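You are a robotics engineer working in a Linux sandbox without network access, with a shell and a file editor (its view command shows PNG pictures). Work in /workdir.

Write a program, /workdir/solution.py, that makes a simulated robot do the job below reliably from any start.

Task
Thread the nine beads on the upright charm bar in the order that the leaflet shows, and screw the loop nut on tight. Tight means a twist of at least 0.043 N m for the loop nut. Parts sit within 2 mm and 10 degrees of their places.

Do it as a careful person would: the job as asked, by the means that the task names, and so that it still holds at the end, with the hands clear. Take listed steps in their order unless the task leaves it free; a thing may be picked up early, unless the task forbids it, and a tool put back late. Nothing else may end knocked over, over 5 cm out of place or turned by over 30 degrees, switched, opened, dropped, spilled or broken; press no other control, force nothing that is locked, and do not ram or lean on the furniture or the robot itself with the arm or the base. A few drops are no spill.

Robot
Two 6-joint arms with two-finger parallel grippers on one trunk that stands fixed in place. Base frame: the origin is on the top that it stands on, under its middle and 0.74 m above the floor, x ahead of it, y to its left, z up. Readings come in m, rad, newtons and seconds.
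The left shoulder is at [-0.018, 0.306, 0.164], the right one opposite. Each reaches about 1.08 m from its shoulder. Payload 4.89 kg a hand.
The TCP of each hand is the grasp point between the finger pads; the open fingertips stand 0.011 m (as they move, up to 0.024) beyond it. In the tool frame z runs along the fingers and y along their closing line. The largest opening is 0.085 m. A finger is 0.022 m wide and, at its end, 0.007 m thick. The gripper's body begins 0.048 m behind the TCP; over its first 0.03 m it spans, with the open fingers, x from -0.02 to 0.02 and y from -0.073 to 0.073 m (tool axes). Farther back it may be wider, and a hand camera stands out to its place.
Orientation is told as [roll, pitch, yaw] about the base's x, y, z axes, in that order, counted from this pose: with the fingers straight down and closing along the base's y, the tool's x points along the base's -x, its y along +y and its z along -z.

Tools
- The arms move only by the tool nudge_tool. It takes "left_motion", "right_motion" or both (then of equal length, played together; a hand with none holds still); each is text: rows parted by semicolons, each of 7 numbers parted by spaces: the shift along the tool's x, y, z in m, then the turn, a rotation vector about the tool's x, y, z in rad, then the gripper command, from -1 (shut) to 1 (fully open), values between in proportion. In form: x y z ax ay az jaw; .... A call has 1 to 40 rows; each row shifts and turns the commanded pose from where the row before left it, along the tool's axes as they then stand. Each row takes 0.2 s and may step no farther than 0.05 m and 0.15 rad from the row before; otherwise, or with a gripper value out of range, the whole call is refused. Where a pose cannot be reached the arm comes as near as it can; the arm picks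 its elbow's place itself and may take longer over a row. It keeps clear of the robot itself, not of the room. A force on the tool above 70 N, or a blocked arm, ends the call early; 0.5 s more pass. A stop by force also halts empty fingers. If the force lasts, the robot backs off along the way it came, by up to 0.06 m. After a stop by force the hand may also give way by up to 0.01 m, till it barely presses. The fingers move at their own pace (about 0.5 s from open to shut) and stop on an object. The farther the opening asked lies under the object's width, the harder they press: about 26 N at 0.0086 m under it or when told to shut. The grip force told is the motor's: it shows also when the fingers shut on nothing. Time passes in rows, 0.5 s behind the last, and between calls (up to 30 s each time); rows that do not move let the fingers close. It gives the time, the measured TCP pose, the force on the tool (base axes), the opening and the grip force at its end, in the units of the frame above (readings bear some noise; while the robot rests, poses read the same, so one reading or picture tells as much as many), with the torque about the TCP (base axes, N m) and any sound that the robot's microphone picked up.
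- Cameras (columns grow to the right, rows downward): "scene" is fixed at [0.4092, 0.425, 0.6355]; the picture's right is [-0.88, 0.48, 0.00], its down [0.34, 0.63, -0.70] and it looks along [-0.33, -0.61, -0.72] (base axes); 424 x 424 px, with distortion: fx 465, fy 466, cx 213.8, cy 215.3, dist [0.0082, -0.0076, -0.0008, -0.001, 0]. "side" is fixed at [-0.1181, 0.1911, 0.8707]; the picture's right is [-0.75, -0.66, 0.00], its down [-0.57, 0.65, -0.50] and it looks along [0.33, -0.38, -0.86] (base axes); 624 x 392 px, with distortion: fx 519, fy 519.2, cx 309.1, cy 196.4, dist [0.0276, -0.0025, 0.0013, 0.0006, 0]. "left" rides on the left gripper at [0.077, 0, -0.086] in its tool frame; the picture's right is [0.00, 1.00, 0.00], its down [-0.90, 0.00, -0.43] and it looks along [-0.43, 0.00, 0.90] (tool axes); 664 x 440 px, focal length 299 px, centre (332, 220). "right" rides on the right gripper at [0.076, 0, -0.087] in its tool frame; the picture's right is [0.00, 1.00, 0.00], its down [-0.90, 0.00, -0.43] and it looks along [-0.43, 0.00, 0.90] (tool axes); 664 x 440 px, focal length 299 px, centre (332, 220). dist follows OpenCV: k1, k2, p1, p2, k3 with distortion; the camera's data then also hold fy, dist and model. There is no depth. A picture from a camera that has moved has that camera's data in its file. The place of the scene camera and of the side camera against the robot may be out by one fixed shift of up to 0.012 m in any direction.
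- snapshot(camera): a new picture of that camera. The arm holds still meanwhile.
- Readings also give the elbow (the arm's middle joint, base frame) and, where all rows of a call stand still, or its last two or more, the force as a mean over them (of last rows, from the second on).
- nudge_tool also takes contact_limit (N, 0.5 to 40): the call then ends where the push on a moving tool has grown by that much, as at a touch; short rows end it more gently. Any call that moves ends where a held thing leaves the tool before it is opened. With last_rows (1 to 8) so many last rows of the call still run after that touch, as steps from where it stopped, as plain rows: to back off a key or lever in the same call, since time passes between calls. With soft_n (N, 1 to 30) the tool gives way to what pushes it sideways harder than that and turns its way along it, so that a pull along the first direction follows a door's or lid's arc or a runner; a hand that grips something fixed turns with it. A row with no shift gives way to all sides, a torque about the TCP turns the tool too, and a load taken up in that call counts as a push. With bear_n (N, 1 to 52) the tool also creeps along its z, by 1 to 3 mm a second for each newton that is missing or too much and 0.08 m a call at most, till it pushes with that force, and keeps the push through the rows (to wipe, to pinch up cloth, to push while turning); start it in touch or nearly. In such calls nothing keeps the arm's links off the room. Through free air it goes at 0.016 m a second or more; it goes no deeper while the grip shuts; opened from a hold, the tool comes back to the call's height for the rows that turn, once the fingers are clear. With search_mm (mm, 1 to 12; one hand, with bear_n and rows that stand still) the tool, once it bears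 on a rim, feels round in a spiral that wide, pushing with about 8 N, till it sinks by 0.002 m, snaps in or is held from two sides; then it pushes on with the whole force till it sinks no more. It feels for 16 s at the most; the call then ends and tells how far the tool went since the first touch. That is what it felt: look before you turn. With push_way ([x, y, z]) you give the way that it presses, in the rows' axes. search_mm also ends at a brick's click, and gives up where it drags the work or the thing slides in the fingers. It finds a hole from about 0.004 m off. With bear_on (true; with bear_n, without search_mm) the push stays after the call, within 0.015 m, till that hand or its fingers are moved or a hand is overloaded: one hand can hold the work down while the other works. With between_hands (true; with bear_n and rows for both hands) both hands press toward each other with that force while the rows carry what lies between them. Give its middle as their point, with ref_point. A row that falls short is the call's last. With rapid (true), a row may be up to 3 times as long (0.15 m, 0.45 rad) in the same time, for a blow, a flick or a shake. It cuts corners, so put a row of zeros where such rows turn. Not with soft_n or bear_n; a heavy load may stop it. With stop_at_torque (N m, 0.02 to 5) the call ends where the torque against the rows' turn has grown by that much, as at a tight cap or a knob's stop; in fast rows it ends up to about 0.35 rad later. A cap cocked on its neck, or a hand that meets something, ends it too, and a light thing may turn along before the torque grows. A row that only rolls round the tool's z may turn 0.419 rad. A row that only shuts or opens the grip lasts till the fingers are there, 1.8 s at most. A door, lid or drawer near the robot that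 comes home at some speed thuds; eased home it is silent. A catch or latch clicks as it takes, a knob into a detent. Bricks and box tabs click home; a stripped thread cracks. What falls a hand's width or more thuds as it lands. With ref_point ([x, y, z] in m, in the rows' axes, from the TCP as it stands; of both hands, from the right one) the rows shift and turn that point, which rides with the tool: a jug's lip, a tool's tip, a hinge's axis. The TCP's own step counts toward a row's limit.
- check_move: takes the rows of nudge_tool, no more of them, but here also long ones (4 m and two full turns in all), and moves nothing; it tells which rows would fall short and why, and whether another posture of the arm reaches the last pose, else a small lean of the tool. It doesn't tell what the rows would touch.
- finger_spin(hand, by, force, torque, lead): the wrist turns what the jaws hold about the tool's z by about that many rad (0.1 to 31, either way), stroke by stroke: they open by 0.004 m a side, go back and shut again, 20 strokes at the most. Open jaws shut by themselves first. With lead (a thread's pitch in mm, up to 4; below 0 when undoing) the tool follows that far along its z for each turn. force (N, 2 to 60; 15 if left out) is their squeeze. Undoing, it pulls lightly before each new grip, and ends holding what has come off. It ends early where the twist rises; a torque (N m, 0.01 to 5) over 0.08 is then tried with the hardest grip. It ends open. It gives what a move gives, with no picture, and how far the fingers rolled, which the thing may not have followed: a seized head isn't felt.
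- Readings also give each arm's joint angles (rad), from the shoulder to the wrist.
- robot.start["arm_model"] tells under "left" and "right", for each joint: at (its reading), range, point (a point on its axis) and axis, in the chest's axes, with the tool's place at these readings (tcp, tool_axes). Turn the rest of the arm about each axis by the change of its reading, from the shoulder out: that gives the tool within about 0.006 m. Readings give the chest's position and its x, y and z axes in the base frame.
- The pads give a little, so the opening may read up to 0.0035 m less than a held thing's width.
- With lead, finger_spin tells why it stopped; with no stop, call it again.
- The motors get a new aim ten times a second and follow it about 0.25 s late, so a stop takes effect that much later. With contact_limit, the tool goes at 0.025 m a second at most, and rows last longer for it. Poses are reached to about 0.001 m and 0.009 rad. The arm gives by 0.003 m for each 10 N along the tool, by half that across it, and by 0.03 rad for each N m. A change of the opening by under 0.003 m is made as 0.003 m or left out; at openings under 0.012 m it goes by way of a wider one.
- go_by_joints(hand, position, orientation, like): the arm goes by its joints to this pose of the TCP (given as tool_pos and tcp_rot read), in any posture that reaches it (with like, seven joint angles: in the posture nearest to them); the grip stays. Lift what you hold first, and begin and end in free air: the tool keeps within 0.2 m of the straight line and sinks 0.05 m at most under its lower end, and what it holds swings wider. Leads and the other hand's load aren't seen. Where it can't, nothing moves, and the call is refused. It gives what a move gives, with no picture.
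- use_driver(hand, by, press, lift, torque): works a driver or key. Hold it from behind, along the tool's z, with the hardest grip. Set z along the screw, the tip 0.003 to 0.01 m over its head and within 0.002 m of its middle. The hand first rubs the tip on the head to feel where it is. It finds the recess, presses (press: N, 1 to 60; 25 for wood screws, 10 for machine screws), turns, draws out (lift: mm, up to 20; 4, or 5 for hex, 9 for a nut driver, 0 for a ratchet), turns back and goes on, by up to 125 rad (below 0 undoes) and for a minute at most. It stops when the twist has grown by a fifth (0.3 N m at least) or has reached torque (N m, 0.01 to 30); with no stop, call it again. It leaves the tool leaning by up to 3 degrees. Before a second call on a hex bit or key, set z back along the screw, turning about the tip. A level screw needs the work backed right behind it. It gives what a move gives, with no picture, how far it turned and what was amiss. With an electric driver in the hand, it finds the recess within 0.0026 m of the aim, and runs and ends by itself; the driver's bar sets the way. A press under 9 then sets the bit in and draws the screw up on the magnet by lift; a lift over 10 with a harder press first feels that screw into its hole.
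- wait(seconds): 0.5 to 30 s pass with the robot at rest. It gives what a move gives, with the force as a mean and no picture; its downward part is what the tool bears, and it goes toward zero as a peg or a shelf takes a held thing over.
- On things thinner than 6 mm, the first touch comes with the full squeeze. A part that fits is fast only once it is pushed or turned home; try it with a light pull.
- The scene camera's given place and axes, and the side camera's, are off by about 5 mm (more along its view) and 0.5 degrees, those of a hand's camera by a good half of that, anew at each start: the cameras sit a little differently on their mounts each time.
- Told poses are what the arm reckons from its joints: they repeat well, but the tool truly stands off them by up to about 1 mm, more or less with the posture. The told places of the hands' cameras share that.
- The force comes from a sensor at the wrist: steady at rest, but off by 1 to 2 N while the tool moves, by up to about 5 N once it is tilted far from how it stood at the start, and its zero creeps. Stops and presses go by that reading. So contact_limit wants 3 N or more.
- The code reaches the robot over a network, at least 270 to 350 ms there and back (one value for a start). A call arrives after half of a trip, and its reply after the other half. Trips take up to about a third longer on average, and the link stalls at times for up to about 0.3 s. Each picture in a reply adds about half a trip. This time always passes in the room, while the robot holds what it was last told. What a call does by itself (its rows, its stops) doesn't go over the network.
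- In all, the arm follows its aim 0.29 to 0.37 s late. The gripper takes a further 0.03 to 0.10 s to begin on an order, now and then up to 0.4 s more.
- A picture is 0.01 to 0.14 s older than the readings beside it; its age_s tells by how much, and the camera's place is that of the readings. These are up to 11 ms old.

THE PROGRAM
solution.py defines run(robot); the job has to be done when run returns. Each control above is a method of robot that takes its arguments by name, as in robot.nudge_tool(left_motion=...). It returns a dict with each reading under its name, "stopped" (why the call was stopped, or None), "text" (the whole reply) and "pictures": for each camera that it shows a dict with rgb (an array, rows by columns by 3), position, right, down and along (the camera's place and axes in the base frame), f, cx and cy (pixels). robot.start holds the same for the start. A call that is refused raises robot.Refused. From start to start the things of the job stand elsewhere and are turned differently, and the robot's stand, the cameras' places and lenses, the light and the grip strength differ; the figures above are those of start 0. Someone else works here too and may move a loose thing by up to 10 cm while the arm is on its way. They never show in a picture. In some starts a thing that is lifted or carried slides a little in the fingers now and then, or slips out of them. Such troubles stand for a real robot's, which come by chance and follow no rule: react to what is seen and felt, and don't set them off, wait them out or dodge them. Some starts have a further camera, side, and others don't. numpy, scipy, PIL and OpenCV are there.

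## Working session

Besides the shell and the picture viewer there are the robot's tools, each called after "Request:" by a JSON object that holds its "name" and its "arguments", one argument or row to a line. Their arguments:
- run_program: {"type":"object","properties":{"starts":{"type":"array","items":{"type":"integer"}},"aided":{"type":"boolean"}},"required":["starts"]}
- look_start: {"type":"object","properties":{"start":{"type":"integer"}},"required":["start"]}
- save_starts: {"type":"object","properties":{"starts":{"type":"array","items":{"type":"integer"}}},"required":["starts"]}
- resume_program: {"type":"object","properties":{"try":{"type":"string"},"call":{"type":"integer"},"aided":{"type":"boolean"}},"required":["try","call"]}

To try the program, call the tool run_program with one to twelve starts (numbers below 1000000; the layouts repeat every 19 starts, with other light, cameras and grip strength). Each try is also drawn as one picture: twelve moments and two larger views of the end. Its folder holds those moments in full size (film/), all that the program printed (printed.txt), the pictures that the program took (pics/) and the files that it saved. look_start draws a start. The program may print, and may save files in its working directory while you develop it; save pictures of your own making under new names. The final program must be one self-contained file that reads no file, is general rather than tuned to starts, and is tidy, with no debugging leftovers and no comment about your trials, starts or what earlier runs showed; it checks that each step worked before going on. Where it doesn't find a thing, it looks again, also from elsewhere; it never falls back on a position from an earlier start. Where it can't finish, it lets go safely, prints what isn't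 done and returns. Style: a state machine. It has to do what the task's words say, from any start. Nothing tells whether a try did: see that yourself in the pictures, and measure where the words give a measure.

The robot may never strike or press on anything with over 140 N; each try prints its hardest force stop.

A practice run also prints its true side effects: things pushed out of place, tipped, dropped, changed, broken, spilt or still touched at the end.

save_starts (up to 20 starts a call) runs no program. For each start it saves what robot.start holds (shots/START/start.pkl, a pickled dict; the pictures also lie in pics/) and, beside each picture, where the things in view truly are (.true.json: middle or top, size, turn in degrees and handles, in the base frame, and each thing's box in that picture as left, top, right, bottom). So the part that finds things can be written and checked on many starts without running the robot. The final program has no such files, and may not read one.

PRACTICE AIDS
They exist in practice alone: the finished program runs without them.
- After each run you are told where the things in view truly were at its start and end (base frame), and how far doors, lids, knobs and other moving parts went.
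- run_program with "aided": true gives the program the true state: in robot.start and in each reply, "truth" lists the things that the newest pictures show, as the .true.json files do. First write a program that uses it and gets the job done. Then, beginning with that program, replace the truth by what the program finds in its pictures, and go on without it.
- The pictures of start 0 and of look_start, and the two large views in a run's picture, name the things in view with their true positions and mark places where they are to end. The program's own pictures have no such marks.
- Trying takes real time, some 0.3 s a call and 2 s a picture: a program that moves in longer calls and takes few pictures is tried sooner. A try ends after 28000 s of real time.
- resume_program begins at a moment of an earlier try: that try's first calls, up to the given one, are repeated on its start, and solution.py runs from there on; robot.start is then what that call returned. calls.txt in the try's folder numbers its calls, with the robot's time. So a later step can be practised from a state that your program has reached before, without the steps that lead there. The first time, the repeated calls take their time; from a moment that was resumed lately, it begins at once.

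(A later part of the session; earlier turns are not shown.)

Request:
{"name": "run_program", "arguments": {
  "starts": [1,3,6,9,13,26],
  "aided": true
}}

```text
start 1: the program ran to its end; ended at 442 s after 195 calls; force stops 0; side effects: none; picture: runs/009_start1/film.png
truly, at the start (base frame, m): ribbed bead middle [0.272, 0.077, 0.008], turned -79.0 degrees; barrel bead middle [0.157, -0.239, 0.011], turned -111.0 degrees; ring bead middle [0.331, 0.039, 0.008], turned -79.0 degrees; barrel bead middle [0.221, -0.211, 0.01], turned -111.0 degrees; drum bead middle [0.223, 0.067, 0.012], turned -79.0 degrees; barrel bead middle [0.233, 0.02, 0.01], turned -79.0 degrees; ring bead middle [0.204, -0.256, 0.008], turned -111.0 degrees; barrel bead middle [0.267, -0.229, 0.011], turned -111.0 degrees; ribbed bead middle [0.25, -0.274, 0.008], turned -111.0 degrees; loop nut middle [0.174, -0.194, 0.017], turned -86.0 degrees; charm leaflet middle [0.525, -0.103, 0.133], turned -90.0 degrees; square stone middle [0.375, 0.185, 0.01], turned -117.0 degrees; spare stone middle [0.378, 0.236, 0.01], turned -70.0 degrees; collar leaflet middle [0.559, 0.395, 0.133], turned -90.0 degrees; spare bead middle [0.322, 0.087, 0.011], turned -79.0 degrees; drop stone middle [0.326, 0.186, 0.01], turned -66.0 degrees
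truly, at the end (base frame, m): ribbed bead middle [0.31, -0.092, 0.075], turned -75.0 degrees; barrel bead middle [0.31, -0.092, 0.085], turned -105.0 degrees; ring bead middle [0.313, 0.063, 0.008], turned -78.0 degrees; barrel bead middle [0.31, -0.093, 0.098], turned -106.0 degrees; drum bead middle [0.31, -0.093, 0.112], turned -76.0 degrees; barrel bead middle [0.31, -0.093, 0.125], turned -76.0 degrees; ring bead middle [0.31, -0.094, 0.135], turned -108.0 degrees; barrel bead middle [0.31, -0.094, 0.146], turned -109.0 degrees; ribbed bead middle [0.31, -0.094, 0.156], turned -110.0 degrees; loop nut middle [0.31, -0.095, 0.183], turned -87.0 degrees; charm bar middle [0.31, -0.092, 0.094], turned -88.0 degrees; charm leaflet middle [0.525, -0.103, 0.133], turned -90.0 degrees; spare bead middle [0.283, 0.03, 0.01], turned -79.0 degrees; bead tray middle [0.278, 0.054, 0.005], turned -79.0 degrees; bead tray middle [0.212, -0.234, 0.005], turned -111.0 degrees; spare bead middle [0.324, 0.088, 0.011], turned -80.0 degrees
2153], 0, -78.0), ([0.0003, -0.0004, -0.0203], 1, -111.0)] [([0.31, -0.092, 0.094], 2)]
TRY (0, 0) 0.17529999999999998 True
TRY (0, 0) 0.16749999999999998 False
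bottom at 0.1315 expected 0.13199999999999998
===== black [0.268, -0.229, 0.011] 0 -111.0 216.0
grasp (0, 0)
path [ 0.2685 -0.2297  0.0698] ['head pan, tilt: [-0.335, 1.101]']
HELD 0.0147 31.9 [[0.042, 0.1359, 0.0569], [0.0, -0.0011, -0.0171]]
path [ 0.3107 -0.0917  0.2229] ['head pan, tilt: [-0.335, 1.101]']
INHAND 0.0147 32.9 [([-0.0007, -0.0013, -0.1379], 2, -107.0), ([-0.0007, -0.0003, -0.0179], 1, -111.0)] [([0.31, -0.092, 0.094], 2)]
TRY (0, 0) 0.17559999999999998 True
TRY (0, 0) 0.17559999999999998 True
TRY (0, -2) 0.1679 False
bottom at 0.13999999999999999 expected 0.13999999999999999
===== silver [0.251, -0.274, 0.008] 0 -111.0 245.8
grasp (0, 0)
path [ 0.2507 -0.2748  0.0706] ['head pan, tilt: [-0.335, 1.101]']
HELD 0.016 34.7 [[0.0587, 0.1818, 0.047], [-0.0003, -0.0012, -0.02]]
path [ 0.3091 -0.0926  0.2251] ['head pan, tilt: [-0.335, 1.101]']
INHAND 0.016 34.9 [([0.0009, 0.0006, -0.1501], 3, -77.0), ([-0.0001, -0.0004, -0.0201], 1, -111.0)] [([0.31, -0.092, 0.094], 3)]
TRY (0, -2) 0.1679 False
bottom at 0.15230000000000002 expected 0.153
===== nut [0.174, -0.194, 0.017] 0 -86.0 269.5
grasp (0, 0)
path [ 0.1735 -0.1939  0.0697] ['head pan, tilt: [-0.335, 1.101]']
HELD 0.0141 37.4 [[0.0001, -0.0006, -0.0108]]
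path [ 0.309  -0.0913  0.2241] ['head pan, tilt: [-0.335, 1.101]']
INHAND 0.0141 37.5 [([0.0, -0.0007, -0.0111], 0, -89.0)] [([0.31, -0.092, 0.094], 3)]
TRY (0, -2) 0.17450000000000002 True
bar z [[0.016, 0.181]]
SPIN [ 0.3086 -0.0938  0.1962] [0.004, -0.012, 2.726] [-0.7, -1.1, 0.6] [0.18, -0.08, 0.01] 0.0221 354.1 ['head pan, tilt: [-0.335, 1.101]', 'fingers rolled: 19.199', 'strokes: 7']
SPIN [ 0.3103 -0.0941  0.194 ] [0.003, -0.016, 2.728] [0.6, -0.7, 0.1] [0.12, 0.08, 0.0] 0.0221 415.8 ['head pan, tilt: [-0.335, 1.101]', 'fingers rolled: 15.708', 'strokes: 6']
SPIN [ 0.3109 -0.0934  0.193 ] [-0.016, -0.009, -2.428] [0.0, -0.6, -0.6] [0.1, 0.01, -0.01] 0.0218 440.1 ['head pan, tilt: [-0.335, 1.101]', 'fingers rolled: 2.304', 'strokes: 3', 'stopped: the twist at the wrist rose to the torque asked for']
[{'name': 'loop nut', 'centre': [0.31, -0.095, 0.183], 'size': [0.014, 0.014, 0.026], 'yaw': -87.0, 'tilt': 2, 'foot_top_z': [0.17, 0.196]}, {'name': 'charm bar', 'centre': [0.31, -0.092, 0.094], 'size': [0.045, 0.012, 0.163], 'yaw': -88.0, 'tilt': 2, 'foot_top_z': [0.011, 0.176]}]

start 3: the program ran to its end; ended at 437 s after 178 calls; force stops 0; side effects: none; picture: runs/009_start3/film.png
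truly, at the start (base frame, m): ribbed bead middle [0.243, 0.131, 0.008], turned -82.0 degrees; barrel bead middle [0.195, -0.218, 0.011], turned -78.0 degrees; ring bead middle [0.299, 0.09, 0.008], turned -82.0 degrees; barrel bead middle [0.234, -0.161, 0.01], turned -78.0 degrees; drum bead middle [0.194, 0.124, 0.012], turned -82.0 degrees; barrel bead middle [0.2, 0.076, 0.01], turned -82.0 degrees; ring bead middle [0.244, -0.208, 0.008], turned -78.0 degrees; barrel bead middle [0.283, -0.151, 0.011], turned -78.0 degrees; ribbed bead middle [0.293, -0.198, 0.008], turned -78.0 degrees; loop nut middle [0.185, -0.171, 0.017], turned -53.0 degrees; charm leaflet middle [0.524, -0.172, 0.133], turned -84.0 degrees; collar leaflet middle [0.509, 0.445, 0.133], turned -90.0 degrees; square stone middle [0.325, 0.235, 0.01], turned -117.0 degrees; spare stone middle [0.328, 0.286, 0.01], turned -70.0 degrees; bead tray middle [0.239, -0.184, 0.005], turned -78.0 degrees; spare bead middle [0.293, 0.137, 0.011], turned -82.0 degrees
truly, at the end (base frame, m): ribbed bead middle [0.26, -0.041, 0.075], turned -82.0 degrees; barrel bead middle [0.26, -0.042, 0.085], turned -79.0 degrees; ring bead middle [0.26, -0.042, 0.096], turned -78.0 degrees; barrel bead middle [0.26, -0.042, 0.106], turned -77.0 degrees; drum bead middle [0.26, -0.043, 0.119], turned -79.0 degrees; barrel bead middle [0.26, -0.043, 0.133], turned -79.0 degrees; ring bead middle [0.26, -0.044, 0.143], turned -77.0 degrees; barrel bead middle [0.26, -0.044, 0.154], turned -75.0 degrees; ribbed bead middle [0.26, -0.044, 0.164], turned -75.0 degrees; loop nut middle [0.26, -0.044, 0.183], turned -91.0 degrees; charm bar middle [0.26, -0.042, 0.094], turned -90.0 degrees; spare bead middle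 [0.25, 0.083, 0.01], turned -82.0 degrees; bead tray middle [0.239, -0.185, 0.005], turned -78.0 degrees; bead tray middle [0.246, 0.107, 0.005], turned -82.0 degrees; spare bead middle [0.293, 0.137, 0.011], turned -82.0 degrees; charm leaflet middle [0.524, -0.172, 0.133], turned -84.0 degrees
0.0001, 0.0005, -0.0171]]
INHAND 0.0216 29.9 [([0.0, -0.0008, -0.0171], 0, -82.0)] [([0.26, -0.042, 0.094], 1)]
TRY [0. 0.] 0.1682 False
bottom at 0.11159999999999999 expected 0.11199999999999997
===== teal [0.2, 0.076, 0.01] 0 -82.0 158.9
grasp (0, 0)
HELD 0.0167 27.2 [[0.0602, -0.1178, 0.0769], [0.0002, 0.0002, -0.0191]]
INHAND 0.0167 26.9 [([0.0009, 0.0003, -0.1185], 1, -78.0), ([0.0009, 0.0003, -0.0185], 0, -82.0)] [([0.26, -0.042, 0.094], 1)]
TRY [0. 0.] 0.1674 False
bottom at 0.1276 expected 0.12799999999999997
===== gold [0.244, -0.208, 0.008] 0 -78.0 184.1
grasp (0, 0)
HELD 0.0167 26.3 [[0.016, 0.1661, 0.0668], [0.0, 0.0001, -0.0212]]
INHAND 0.0167 26.1 [([0.0005, -0.0003, -0.129], 1, -80.0), ([0.0005, -0.0003, -0.021], 0, -78.0)] [([0.26, -0.042, 0.094], 1)]
TRY [0. 0.] 0.1681 False
bottom at 0.1395 expected 0.13999999999999999
===== black [0.283, -0.151, 0.011] 0 -78.0 209.1
grasp (0, 0)
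HELD 0.0149 26.2 [[-0.0232, 0.109, 0.0556], [0.0008, 0.0, -0.0184]]
INHAND 0.0149 26.7 [([-0.0005, 0.0006, -0.1398], 1, -80.0), ([-0.0005, 0.0006, -0.0188], 0, -78.0)] [([0.26, -0.042, 0.094], 2)]
TRY [0. 0.] 0.1679 False
bottom at 0.1479 expected 0.148
===== silver [0.293, -0.198, 0.008] 0 -78.0 233.0
grasp (0, 0)
HELD 0.0157 29.1 [[-0.0335, 0.1561, 0.0458], [-0.0005, 0.0001, -0.0212]]
INHAND 0.0157 29.1 [([0.002, 0.0004, -0.1505], 2, -83.0), ([0.0, 0.0004, -0.0205], 0, -78.0)] [([0.26, -0.042, 0.094], 2)]
TRY [0. 0.] 0.1681 False
bottom at 0.1601 expected 0.161
===== nut [0.185, -0.171, 0.017] 0 -53.0 257.0
grasp (0, 0)
HELD 0.014 29.8 [[0.0009, -0.0006, -0.012]]
INHAND 0.014 30.3 [([0.0003, -0.0006, -0.0116], 2, -91.0)] [([0.26, -0.042, 0.094], 2)]
TRY [0. 0.] 0.1743 True
bar z [[0.017, 0.181]]
SPIN [ 0.2599 -0.043   0.1955] [-0.01, -0.016, 2.672] [0.0, 0.1, -0.9] [0.0, -0.01, 0.0] 0.0216 342.2 ['fingers rolled: 18.675', 'strokes: 7']
SPIN [ 0.2594 -0.0436  0.1927] [-0.019, -0.016, 2.679] [0.2, 0.4, -0.4] [-0.07, 0.03, 0.0] 0.0216 401.5 ['fingers rolled: 15.708', 'strokes: 6']
SPIN [ 0.2595 -0.0441  0.1925] [0.01, 0.012, -0.714] [-0.3, 0.0, -0.3] [-0.02, -0.03, 0.01] 0.0216 434.5 ['fingers rolled: 3.264', 'strokes: 4', 'stopped: the twist at the wrist rose to the torque asked for']
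[{'name': 'loop nut', 'centre': [0.26, -0.044, 0.183], 'size': [0.014, 0.014, 0.026], 'yaw': -91.0, 'tilt': 2, 'foot_top_z': [0.17, 0.196]}, {'name': 'charm bar', 'centre': [0.26, -0.042, 0.094], 'size': [0.045, 0.012, 0.163], 'yaw': -90.0, 'tilt': 2, 'foot_top_z': [0.011, 0.176]}]

start 6: the program ran to its end; ended at 418 s after 182 calls; force stops 0; side effects: none; picture: runs/009_start6/film.png
truly, at the start (base frame, m): ribbed bead middle [0.166, 0.114, 0.008], turned -78.0 degrees; barrel bead middle [0.203, -0.219, 0.011], turned -108.0 degrees; ring bead middle [0.224, 0.077, 0.008], turned -78.0 degrees; barrel bead middle [0.265, -0.188, 0.01], turned -108.0 degrees; drum bead middle [0.117, 0.104, 0.012], turned -78.0 degrees; barrel bead middle [0.126, 0.057, 0.01], turned -78.0 degrees; ring bead middle [0.25, -0.234, 0.008], turned -108.0 degrees; barrel bead middle [0.313, -0.203, 0.011], turned -108.0 degrees; ribbed bead middle [0.298, -0.249, 0.008], turned -108.0 degrees; loop nut middle [0.217, -0.173, 0.017], turned -83.0 degrees; charm leaflet middle [0.537, -0.017, 0.133], turned -83.0 degrees; collar leaflet middle [0.509, 0.445, 0.133], turned -90.0 degrees; square stone middle [0.325, 0.235, 0.01], turned -117.0 degrees; spare stone middle [0.328, 0.286, 0.01], turned -70.0 degrees; drop stone middle [0.276, 0.236, 0.01], turned -66.0 degrees
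truly, at the end (base frame, m): ribbed bead middle [0.26, -0.041, 0.075], turned -77.0 degrees; barrel bead middle [0.26, -0.042, 0.085], turned -102.0 degrees; ring bead middle [0.26, -0.042, 0.096], turned -76.0 degrees; barrel bead middle [0.26, -0.042, 0.106], turned -103.0 degrees; drum bead middle [0.26, -0.043, 0.119], turned -77.0 degrees; barrel bead middle [0.26, -0.043, 0.133], turned -77.0 degrees; ring bead middle [0.26, -0.044, 0.143], turned -106.0 degrees; barrel bead middle [0.26, -0.044, 0.154], turned -106.0 degrees; ribbed bead middle [0.26, -0.044, 0.164], turned -106.0 degrees; loop nut middle [0.26, -0.045, 0.183], turned -85.0 degrees; charm bar middle [0.26, -0.042, 0.094], turned -89.0 degrees; spare bead middle [0.176, 0.067, 0.01], turned -78.0 degrees; bead tray middle [0.171, 0.091, 0.005], turned -78.0 degrees; spare bead middle [0.215, 0.125, 0.011], turned -78.0 degrees; bead tray middle [0.258, -0.211, 0.005], turned -108.0 degrees; charm leaflet middle [0.537, -0.017, 0.133], turned -83.0 degrees
18, 0.0, -0.0171], 0, -78.0)] [([0.26, -0.042, 0.094], 2)]
TRY [0. 0.] 0.1682 False
bottom at 0.112 expected 0.11199999999999997
===== teal [0.126, 0.057, 0.01] 0 -78.0 151.1
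grasp (0, 0)
HELD 0.0168 28.3 [[0.1338, -0.099, 0.0771], [0.0008, 0.0, -0.0189]]
INHAND 0.0168 28.1 [([0.0003, -0.0015, -0.1202], 2, -104.0), ([0.0003, 0.0005, -0.0192], 1, -78.0)] [([0.26, -0.042, 0.094], 2)]
TRY [0. 0.] 0.17529999999999998 True
TRY (0, 0) 0.175 True
TRY (0, -2) 0.1676 False
bottom at 0.1277 expected 0.12799999999999997
===== gold [0.25, -0.234, 0.008] 0 -108.0 181.2
grasp (0, 0)
HELD 0.0168 26.8 [[0.0097, 0.1917, 0.0664], [-0.0003, -0.0003, -0.0216]]
INHAND 0.0168 26.5 [([-0.0008, 0.0, -0.1298], 2, -78.0), ([0.0002, 0.0, -0.0218], 0, -107.0)] [([0.26, -0.042, 0.094], 2)]
TRY (0, -2) 0.1679 False
bottom at 0.1391 expected 0.13999999999999999
===== black [0.313, -0.203, 0.011] 0 -108.0 204.3
grasp (0, 0)
HELD 0.0151 28.7 [[-0.0533, 0.1607, 0.0556], [-0.0003, -0.0003, -0.0184]]
INHAND 0.0151 28.9 [([0.0021, 0.0001, -0.1397], 2, -103.0), ([0.0001, -0.0009, -0.0187], 3, -107.0)] [([0.26, -0.042, 0.094], 3)]
TRY (0, -2) 0.1683 False
bottom at 0.1469 expected 0.148
===== silver [0.298, -0.249, 0.008] 0 -108.0 227.1
grasp (0, 0)
HELD 0.016 30.5 [[-0.038, 0.2073, 0.0456], [0.0, 0.0003, -0.0214]]
INHAND 0.016 30.4 [([0.0005, 0.0004, -0.1507], 3, -79.0), ([0.0005, 0.0004, -0.0217], 1, -108.0)] [([0.26, -0.042, 0.094], 3)]
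TRY (0, -2) 0.1674 False
bottom at 0.1599 expected 0.161
===== nut [0.217, -0.173, 0.017] 0 -83.0 249.9
grasp (0, 0)
HELD 0.014 33.7 [[0.0002, 0.0, -0.0123]]
INHAND 0.014 33.1 [([-0.0002, -0.0008, -0.0117], 1, -89.0)] [([0.26, -0.042, 0.094], 2)]
TRY (0, -2) 0.1743 True
bar z [[0.016, 0.18]]
SPIN [ 0.2585 -0.045   0.1962] [-0.01, -0.009, 2.669] [-0.4, 0.3, -0.2] [-0.03, -0.05, 0.01] 0.0221 331.4 ['fingers rolled: 19.199', 'strokes: 7']
SPIN [ 0.2593 -0.0451  0.1933] [-0.007, -0.007, 2.661] [-0.4, 0.9, -0.5] [-0.1, -0.06, 0.0] 0.0216 392.5 ['fingers rolled: 15.708', 'strokes: 6']
SPIN [ 0.2599 -0.0443  0.1924] [-0.014, 0.005, -2.393] [0.0, 0.2, -0.3] [0.0, 0.0, 0.01] 0.0216 416.3 ['fingers rolled: 2.269', 'strokes: 3', 'stopped: the twist at the wrist rose to the torque asked for']
[{'name': 'loop nut', 'centre': [0.26, -0.045, 0.183], 'size': [0.014, 0.014, 0.026], 'yaw': -85.0, 'tilt': 2, 'foot_top_z': [0.17, 0.196]}, {'name': 'charm bar', 'centre': [0.26, -0.042, 0.094], 'size': [0.045, 0.012, 0.163], 'yaw': -89.0, 'tilt': 2, 'foot_top_z': [0.011, 0.176]}]

start 9: the program ran to its end; ended at 406 s after 183 calls; force stops 0; side effects: none; picture: runs/009_start9/film.png
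truly, at the start (base frame, m): ribbed bead middle [0.27, 0.12, 0.008], turned -79.0 degrees; barrel bead middle [0.236, -0.22, 0.011], turned -99.0 degrees; ring bead middle [0.329, 0.082, 0.008], turned -79.0 degrees; barrel bead middle [0.293, -0.18, 0.01], turned -99.0 degrees; drum bead middle [0.221, 0.11, 0.012], turned -79.0 degrees; barrel bead middle [0.231, 0.063, 0.01], turned -79.0 degrees; ring bead middle [0.286, -0.227, 0.008], turned -99.0 degrees; barrel bead middle [0.342, -0.188, 0.011], turned -99.0 degrees; ribbed bead middle [0.335, -0.235, 0.008], turned -99.0 degrees; loop nut middle [0.244, -0.172, 0.017], turned -74.0 degrees; charm leaflet middle [0.553, -0.064, 0.133], turned -84.0 degrees; collar leaflet middle [0.509, 0.445, 0.133], turned -90.0 degrees; spare bead middle [0.319, 0.129, 0.011], turned -79.0 degrees; square stone middle [0.325, 0.235, 0.01], turned -117.0 degrees; spare stone middle [0.328, 0.286, 0.01], turned -70.0 degrees; bead tray middle [0.289, -0.204, 0.005], turned -99.0 degrees
truly, at the end (base frame, m): ribbed bead middle [0.26, -0.041, 0.075], turned -77.0 degrees; barrel bead middle [0.26, -0.041, 0.085], turned -100.0 degrees; ring bead middle [0.26, -0.041, 0.096], turned -77.0 degrees; barrel bead middle [0.26, -0.042, 0.106], turned -100.0 degrees; drum bead middle [0.26, -0.042, 0.119], turned -67.0 degrees; barrel bead middle [0.26, -0.043, 0.133], turned -78.0 degrees; ring bead middle [0.26, -0.043, 0.143], turned -100.0 degrees; barrel bead middle [0.26, -0.043, 0.154], turned -96.0 degrees; ribbed bead middle [0.26, -0.043, 0.164], turned -91.0 degrees; loop nut middle [0.26, -0.044, 0.183], turned -89.0 degrees; charm bar middle [0.26, -0.042, 0.094], turned -89.0 degrees; spare bead middle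 [0.28, 0.073, 0.01], turned -79.0 degrees; bead tray middle [0.275, 0.096, 0.005], turned -79.0 degrees; bead tray middle [0.289, -0.204, 0.005], turned -99.0 degrees; spare bead middle [0.321, 0.14, 0.011], turned -77.0 degrees; charm leaflet middle [0.553, -0.064, 0.133], turned -84.0 degrees
.101, 0.012] 0 -69.0 131.8
grasp (0, 0)
HELD 0.0221 22.4 [[-0.0004, 0.0, -0.0169]]
INHAND 0.0221 22.0 [([-0.0002, 0.0008, -0.0172], 1, -69.0)] [([0.26, -0.042, 0.094], 1)]
TRY [0. 0.] 0.1681 False
bottom at 0.11149999999999999 expected 0.11199999999999997
===== teal [0.231, 0.063, 0.01] 0 -79.0 156.2
grasp (0, 0)
HELD 0.0168 21.3 [[0.0293, -0.1047, 0.077], [0.0003, 0.0003, -0.019]]
INHAND 0.0168 22.5 [([0.0011, 0.0002, -0.1192], 1, -101.0), ([0.0011, -0.0008, -0.0192], 1, -78.0)] [([0.26, -0.042, 0.094], 1)]
TRY [0. 0.] 0.16720000000000002 False
bottom at 0.1278 expected 0.12799999999999997
===== gold [0.286, -0.227, 0.008] 0 -99.0 178.3
grasp (0, 0)
HELD 0.0168 25.7 [[-0.0264, 0.1849, 0.0671], [-0.0004, -0.0001, -0.0209]]
INHAND 0.0168 26.1 [([-0.0005, -0.0009, -0.1287], 1, -79.0), ([-0.0005, -0.0009, -0.0207], 0, -100.0)] [([0.26, -0.042, 0.094], 1)]
TRY [0. 0.] 0.16849999999999998 False
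bottom at 0.13949999999999999 expected 0.13999999999999999
===== black [0.342, -0.188, 0.011] 0 -99.0 201.5
grasp (0, 0)
HELD 0.0148 20.9 [[-0.0818, 0.1457, 0.0559], [0.0002, -0.0003, -0.0181]]
INHAND 0.0148 21.2 [([0.0013, 0.0005, -0.1392], 1, -101.0), ([0.0013, -0.0005, -0.0182], 1, -98.0)] [([0.26, -0.042, 0.094], 1)]
TRY [0. 0.] 0.1681 False
bottom at 0.1478 expected 0.148
===== silver [0.335, -0.235, 0.008] 0 -99.0 224.4
grasp (0, 0)
HELD 0.016 22.9 [[-0.0751, 0.1928, 0.046], [-0.0001, -0.0002, -0.021]]
INHAND 0.016 22.9 [([0.0008, -0.0011, -0.1485], 1, -78.0), ([0.0008, -0.0001, -0.0205], 2, -99.0)] [([0.26, -0.042, 0.094], 1)]
TRY [0. 0.] 0.1681 False
bottom at 0.15990000000000001 expected 0.161
===== nut [0.244, -0.172, 0.017] 0 -74.0 247.2
grasp (0, 0)
HELD 0.014 23.3 [[0.0, -0.0005, -0.0121]]
INHAND 0.014 22.7 [([0.0, 0.0, -0.0115], 2, -90.0)] [([0.26, -0.042, 0.094], 1)]
TRY [0. 0.] 0.17429999999999998 True
bar z [[0.016, 0.18]]
SPIN [ 0.2601 -0.0418  0.1965] [-0.005, -0.018, 2.676] [-1.3, 0.2, 0.0] [-0.04, -0.19, -0.03] 0.0221 328.1 ['fingers rolled: 19.024', 'strokes: 7']
SPIN [ 0.2594 -0.0431  0.1946] [-0.016, -0.001, -2.477] [-0.8, 0.6, 0.4] [-0.09, -0.1, -0.03] 0.0221 404.1 ['fingers rolled: 17.925', 'strokes: 8', 'stopped: the twist at the wrist rose to the torque asked for']
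[{'name': 'loop nut', 'centre': [0.26, -0.044, 0.183], 'size': [0.014, 0.014, 0.026], 'yaw': -89.0, 'tilt': 1, 'foot_top_z': [0.17, 0.196]}, {'name': 'charm bar', 'centre': [0.26, -0.042, 0.094], 'size': [0.045, 0.012, 0.163], 'yaw': -89.0, 'tilt': 1, 'foot_top_z': [0.011, 0.176]}]

start 13: the program ran to its end; ended at 426 s after 184 calls; force stops 0; side effects: none; picture: runs/009_start13/film.png
truly, at the start (base frame, m): ribbed bead middle [0.198, 0.027, 0.008], turned -95.0 degrees; barrel bead middle [0.218, -0.329, 0.011], turned -101.0 degrees; ring bead middle [0.244, -0.026, 0.008], turned -95.0 degrees; barrel bead middle [0.276, -0.292, 0.01], turned -101.0 degrees; drum bead middle [0.148, 0.031, 0.012], turned -95.0 degrees; barrel bead middle [0.144, -0.017, 0.01], turned -95.0 degrees; ring bead middle [0.267, -0.339, 0.008], turned -101.0 degrees; barrel bead middle [0.325, -0.301, 0.011], turned -101.0 degrees; ribbed bead middle [0.316, -0.348, 0.008], turned -101.0 degrees; loop nut middle [0.227, -0.282, 0.017], turned -76.0 degrees; charm leaflet middle [0.562, -0.246, 0.133], turned -101.0 degrees; square stone middle [0.375, 0.135, 0.01], turned -117.0 degrees; charm bar middle [0.31, -0.142, 0.094], turned -90.0 degrees; spare stone middle [0.378, 0.186, 0.01], turned -70.0 degrees; drop stone middle [0.326, 0.136, 0.01], turned -66.0 degrees; collar leaflet middle [0.559, 0.345, 0.133], turned -90.0 degrees
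truly, at the end (base frame, m): ribbed bead middle [0.31, -0.141, 0.075], turned -99.0 degrees; barrel bead middle [0.31, -0.141, 0.085], turned -99.0 degrees; ring bead middle [0.31, -0.141, 0.096], turned -96.0 degrees; barrel bead middle [0.31, -0.142, 0.106], turned -98.0 degrees; drum bead middle [0.31, -0.142, 0.119], turned -93.0 degrees; barrel bead middle [0.31, -0.142, 0.133], turned -101.0 degrees; ring bead middle [0.31, -0.142, 0.143], turned -100.0 degrees; barrel bead middle [0.31, -0.143, 0.154], turned -92.0 degrees; ribbed bead middle [0.31, -0.143, 0.164], turned -89.0 degrees; loop nut middle [0.31, -0.143, 0.183], turned -87.0 degrees; charm bar middle [0.31, -0.142, 0.094], turned -88.0 degrees; spare bead middle [0.194, -0.021, 0.01], turned -95.0 degrees; spare bead middle [0.248, 0.022, 0.011], turned -95.0 degrees; bead tray middle [0.272, -0.315, 0.005], turned -101.0 degrees; bead tray middle [0.196, 0.003, 0.005], turned -95.0 degrees; charm leaflet middle [0.562, -0.246, 0.133], turned -101.0 degrees
.2 [[0.1659, -0.1254, 0.0772], [-0.0001, 0.0006, -0.0188]]
INHAND 0.0168 22.6 [([-0.0007, -0.002, -0.1191], 1, -101.0), ([-0.0007, 0.0, -0.0191], 1, -96.0)] [([0.31, -0.142, 0.094], 1)]
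TRY [0. 0.] 0.1675 False
bottom at 0.1279 expected 0.12799999999999997
===== gold [0.267, -0.339, 0.008] 0 -101.0 174.4
grasp (0, 0)
HELD 0.0168 18.3 [[0.043, 0.1971, 0.067], [0.0, 0.0001, -0.021]]
INHAND 0.0168 18.3 [([-0.0003, 0.0001, -0.1291], 1, -99.0), ([-0.0003, 0.0001, -0.0211], 0, -101.0)] [([0.31, -0.142, 0.094], 1)]
TRY [0. 0.] 0.1681 False
bottom at 0.1394 expected 0.13999999999999999
===== black [0.325, -0.301, 0.011] 0 -101.0 199.3
grasp (0, 0)
MOVED [0.325, -0.301, 0.011] [{'name': 'barrel bead', 'centre': [0.268, -0.318, 0.011], 'size': [0.015, 0.015, 0.013], 'yaw': -101.0, 'tilt': 0, 'foot_top_z': [0.004, 0.017]}]
===== black [0.268, -0.318, 0.011] 0 -101.0 207.6
grasp (0, 0)
HELD 0.0148 22.3 [[0.0418, 0.176, 0.056], [-0.0002, 0.0, -0.018]]
INHAND 0.0148 22.5 [([0.0008, 0.0001, -0.1397], 1, -101.0), ([0.0008, 0.0001, -0.0177], 1, -103.0)] [([0.31, -0.142, 0.094], 1)]
TRY [0. 0.] 0.1686 False
bottom at 0.1468 expected 0.148
===== silver [0.316, -0.348, 0.008] 0 -101.0 232.1
grasp (0, 0)
HELD 0.0157 21.1 [[-0.0061, 0.2065, 0.0462], [0.0009, -0.0005, -0.0208]]
INHAND 0.0157 21.2 [([-0.0002, -0.0008, -0.1498], 1, -101.0), ([0.0008, 0.0002, -0.0208], 2, -101.0)] [([0.31, -0.142, 0.094], 1)]
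TRY [0. 0.] 0.16770000000000002 False
bottom at 0.15990000000000001 expected 0.161
===== nut [0.227, -0.282, 0.017] 0 -76.0 255.3
grasp (0, 0)
HELD 0.0136 21.2 [[0.0001, 0.0003, -0.012]]
INHAND 0.0136 20.7 [([0.0005, -0.0009, -0.0134], 1, -90.0)] [([0.31, -0.142, 0.094], 1)]
TRY [0. 0.] 0.1762 True
bar z [[0.017, 0.18]]
SPIN [ 0.31   -0.1407  0.1995] [0.002, -0.017, 2.73] [0.1, -0.3, 0.2] [0.05, 0.03, 0.01] 0.022 339.4 ['fingers rolled: 19.024', 'strokes: 7']
SPIN [ 0.3085 -0.1415  0.197 ] [-0.01, -0.009, 2.728] [-0.1, 0.1, 0.3] [0.0, 0.0, 0.0] 0.022 399.2 ['fingers rolled: 15.708', 'strokes: 6']
SPIN [ 0.3088 -0.1417  0.1965] [-0.016, 0.0, -2.437] [-0.5, -0.7, 0.8] [0.12, -0.06, 0.0] 0.022 423.6 ['fingers rolled: 2.217', 'strokes: 3', 'stopped: the twist at the wrist rose to the torque asked for']
[{'name': 'loop nut', 'centre': [0.31, -0.143, 0.183], 'size': [0.014, 0.014, 0.026], 'yaw': -87.0, 'tilt': 1, 'foot_top_z': [0.17, 0.196]}, {'name': 'charm bar', 'centre': [0.31, -0.142, 0.094], 'size': [0.045, 0.012, 0.163], 'yaw': -88.0, 'tilt': 1, 'foot_top_z': [0.012, 0.176]}]

start 26: the program ran to its end; ended at 445 s after 186 calls; force stops 0; side effects: none; picture: runs/009_start26/film.png
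truly, at the start (base frame, m): ribbed bead middle [0.305, 0.118, 0.008], turned -79.0 degrees; barrel bead middle [0.248, -0.207, 0.011], turned -79.0 degrees; ring bead middle [0.363, 0.08, 0.008], turned -79.0 degrees; barrel bead middle [0.288, -0.15, 0.01], turned -79.0 degrees; drum bead middle [0.255, 0.109, 0.012], turned -79.0 degrees; barrel bead middle [0.264, 0.062, 0.01], turned -79.0 degrees; ring bead middle [0.298, -0.197, 0.008], turned -79.0 degrees; barrel bead middle [0.337, -0.141, 0.011], turned -79.0 degrees; ribbed bead middle [0.347, -0.188, 0.008], turned -79.0 degrees; loop nut middle [0.239, -0.16, 0.017], turned -54.0 degrees; charm leaflet middle [0.545, -0.111, 0.133], turned -93.0 degrees; collar leaflet middle [0.509, 0.445, 0.133], turned -90.0 degrees; spare bead middle [0.354, 0.128, 0.011], turned -79.0 degrees; square stone middle [0.325, 0.235, 0.01], turned -117.0 degrees; bead tray middle [0.293, -0.174, 0.005], turned -79.0 degrees; drop stone middle [0.276, 0.236, 0.01], turned -66.0 degrees
truly, at the end (base frame, m): ribbed bead middle [0.26, -0.041, 0.075], turned -73.0 degrees; barrel bead middle [0.26, -0.042, 0.085], turned -77.0 degrees; ring bead middle [0.26, -0.042, 0.096], turned -77.0 degrees; barrel bead middle [0.26, -0.042, 0.106], turned -76.0 degrees; drum bead middle [0.26, -0.043, 0.119], turned -76.0 degrees; barrel bead middle [0.26, -0.043, 0.133], turned -76.0 degrees; ring bead middle [0.26, -0.044, 0.143], turned -76.0 degrees; barrel bead middle [0.26, -0.044, 0.154], turned -75.0 degrees; ribbed bead middle [0.26, -0.044, 0.164], turned -75.0 degrees; loop nut middle [0.26, -0.045, 0.183], turned -89.0 degrees; charm bar middle [0.26, -0.042, 0.094], turned -89.0 degrees; spare bead middle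 [0.313, 0.071, 0.01], turned -79.0 degrees; bead tray middle [0.293, -0.174, 0.005], turned -79.0 degrees; bead tray middle [0.309, 0.095, 0.005], turned -79.0 degrees; spare bead middle [0.354, 0.128, 0.011], turned -79.0 degrees; charm leaflet middle [0.545, -0.111, 0.133], turned -93.0 degrees
-0.0164], 1, -79.0)] [([0.26, -0.042, 0.094], 3)]
TRY (0, -2) 0.1674 False
bottom at 0.11199999999999999 expected 0.11199999999999997
===== teal [0.264, 0.062, 0.01] 0 -79.0 164.5
grasp (0, 0)
HELD 0.0167 29.0 [[-0.0038, -0.1043, 0.077], [0.0002, -0.0003, -0.019]]
INHAND 0.0167 29.3 [([-0.0005, -0.001, -0.119], 3, -78.0), ([0.0005, 0.0, -0.019], 1, -78.0)] [([0.26, -0.042, 0.094], 3)]
TRY (0, -2) 0.168 False
bottom at 0.1273 expected 0.12799999999999997
===== gold [0.298, -0.197, 0.008] 0 -79.0 188.6
grasp (0, 0)
HELD 0.0167 28.0 [[-0.0384, 0.1545, 0.0667], [-0.0004, -0.0005, -0.0213]]
INHAND 0.0167 28.5 [([-0.0001, -0.0012, -0.129], 3, -79.0), ([-0.0011, -0.0002, -0.021], 0, -79.0)] [([0.26, -0.042, 0.094], 3)]
TRY (0, -2) 0.1746 True
TRY (0, 0) 0.1746 True
TRY (0, -2) 0.1681 False
bottom at 0.13890000000000002 expected 0.13999999999999999
===== black [0.337, -0.141, 0.011] 0 -79.0 218.7
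grasp (0, 0)
HELD 0.0148 28.2 [[-0.0771, 0.0975, 0.0559], [-0.0001, -0.0005, -0.0181]]
INHAND 0.0148 28.0 [([0.0016, -0.0006, -0.1393], 3, -79.0), ([0.0006, -0.0006, -0.0183], 1, -79.0)] [([0.26, -0.042, 0.094], 3)]
TRY (0, -2) 0.1676 False
bottom at 0.1475 expected 0.148
===== silver [0.347, -0.188, 0.008] 0 -79.0 241.5
grasp (0, 0)
HELD 0.0156 30.9 [[-0.087, 0.1467, 0.0457], [0.0, -0.0003, -0.0213]]
INHAND 0.0156 31.6 [([0.0003, -0.001, -0.1497], 3, -75.0), ([0.0003, 0.0, -0.0207], 1, -78.0)] [([0.26, -0.042, 0.094], 3)]
TRY (0, -2) 0.1686 False
bottom at 0.1598 expected 0.161
===== nut [0.239, -0.16, 0.017] 0 -54.0 265.1
grasp (0, 0)
HELD 0.0141 31.7 [[0.0, -0.0004, -0.0122]]
INHAND 0.0141 31.6 [([0.0, -0.0002, -0.0126], 1, -90.0)] [([0.26, -0.042, 0.094], 3)]
TRY (0, -2) 0.1741 True
bar z [[0.016, 0.18]]
SPIN [ 0.2601 -0.0409  0.1967] [-0.002, -0.014, 2.688] [-0.1, 0.3, 0.1] [-0.07, -0.03, 0.0] 0.0217 350.5 ['fingers rolled: 18.675', 'strokes: 7']
SPIN [ 0.2604 -0.0416  0.1933] [-0.02, -0.01, 2.693] [0.0, 0.5, 0.3] [-0.1, -0.02, 0.01] 0.0217 409.9 ['fingers rolled: 15.708', 'strokes: 6']
SPIN [ 0.2599 -0.0417  0.1926] [0.009, 0.016, -0.656] [0.1, 0.4, 0.3] [-0.07, 0.0, 0.01] 0.0217 442.8 ['fingers rolled: 3.159', 'strokes: 4', 'stopped: the twist at the wrist rose to the torque asked for']
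[{'name': 'loop nut', 'centre': [0.26, -0.045, 0.183], 'size': [0.014, 0.014, 0.026], 'yaw': -89.0, 'tilt': 2, 'foot_top_z': [0.17, 0.196]}, {'name': 'charm bar', 'centre': [0.26, -0.042, 0.094], 'size': [0.045, 0.012, 0.163], 'yaw': -89.0, 'tilt': 2, 'foot_top_z': [0.011, 0.176]}]
```

```bash
cd /workdir; ls runs
```

```text
002_start0
003_start0
004_start0
005_start0
006_start0
007_start0
008_start0
009_start1
009_start13
009_start26
009_start3
009_start6
009_start9
```

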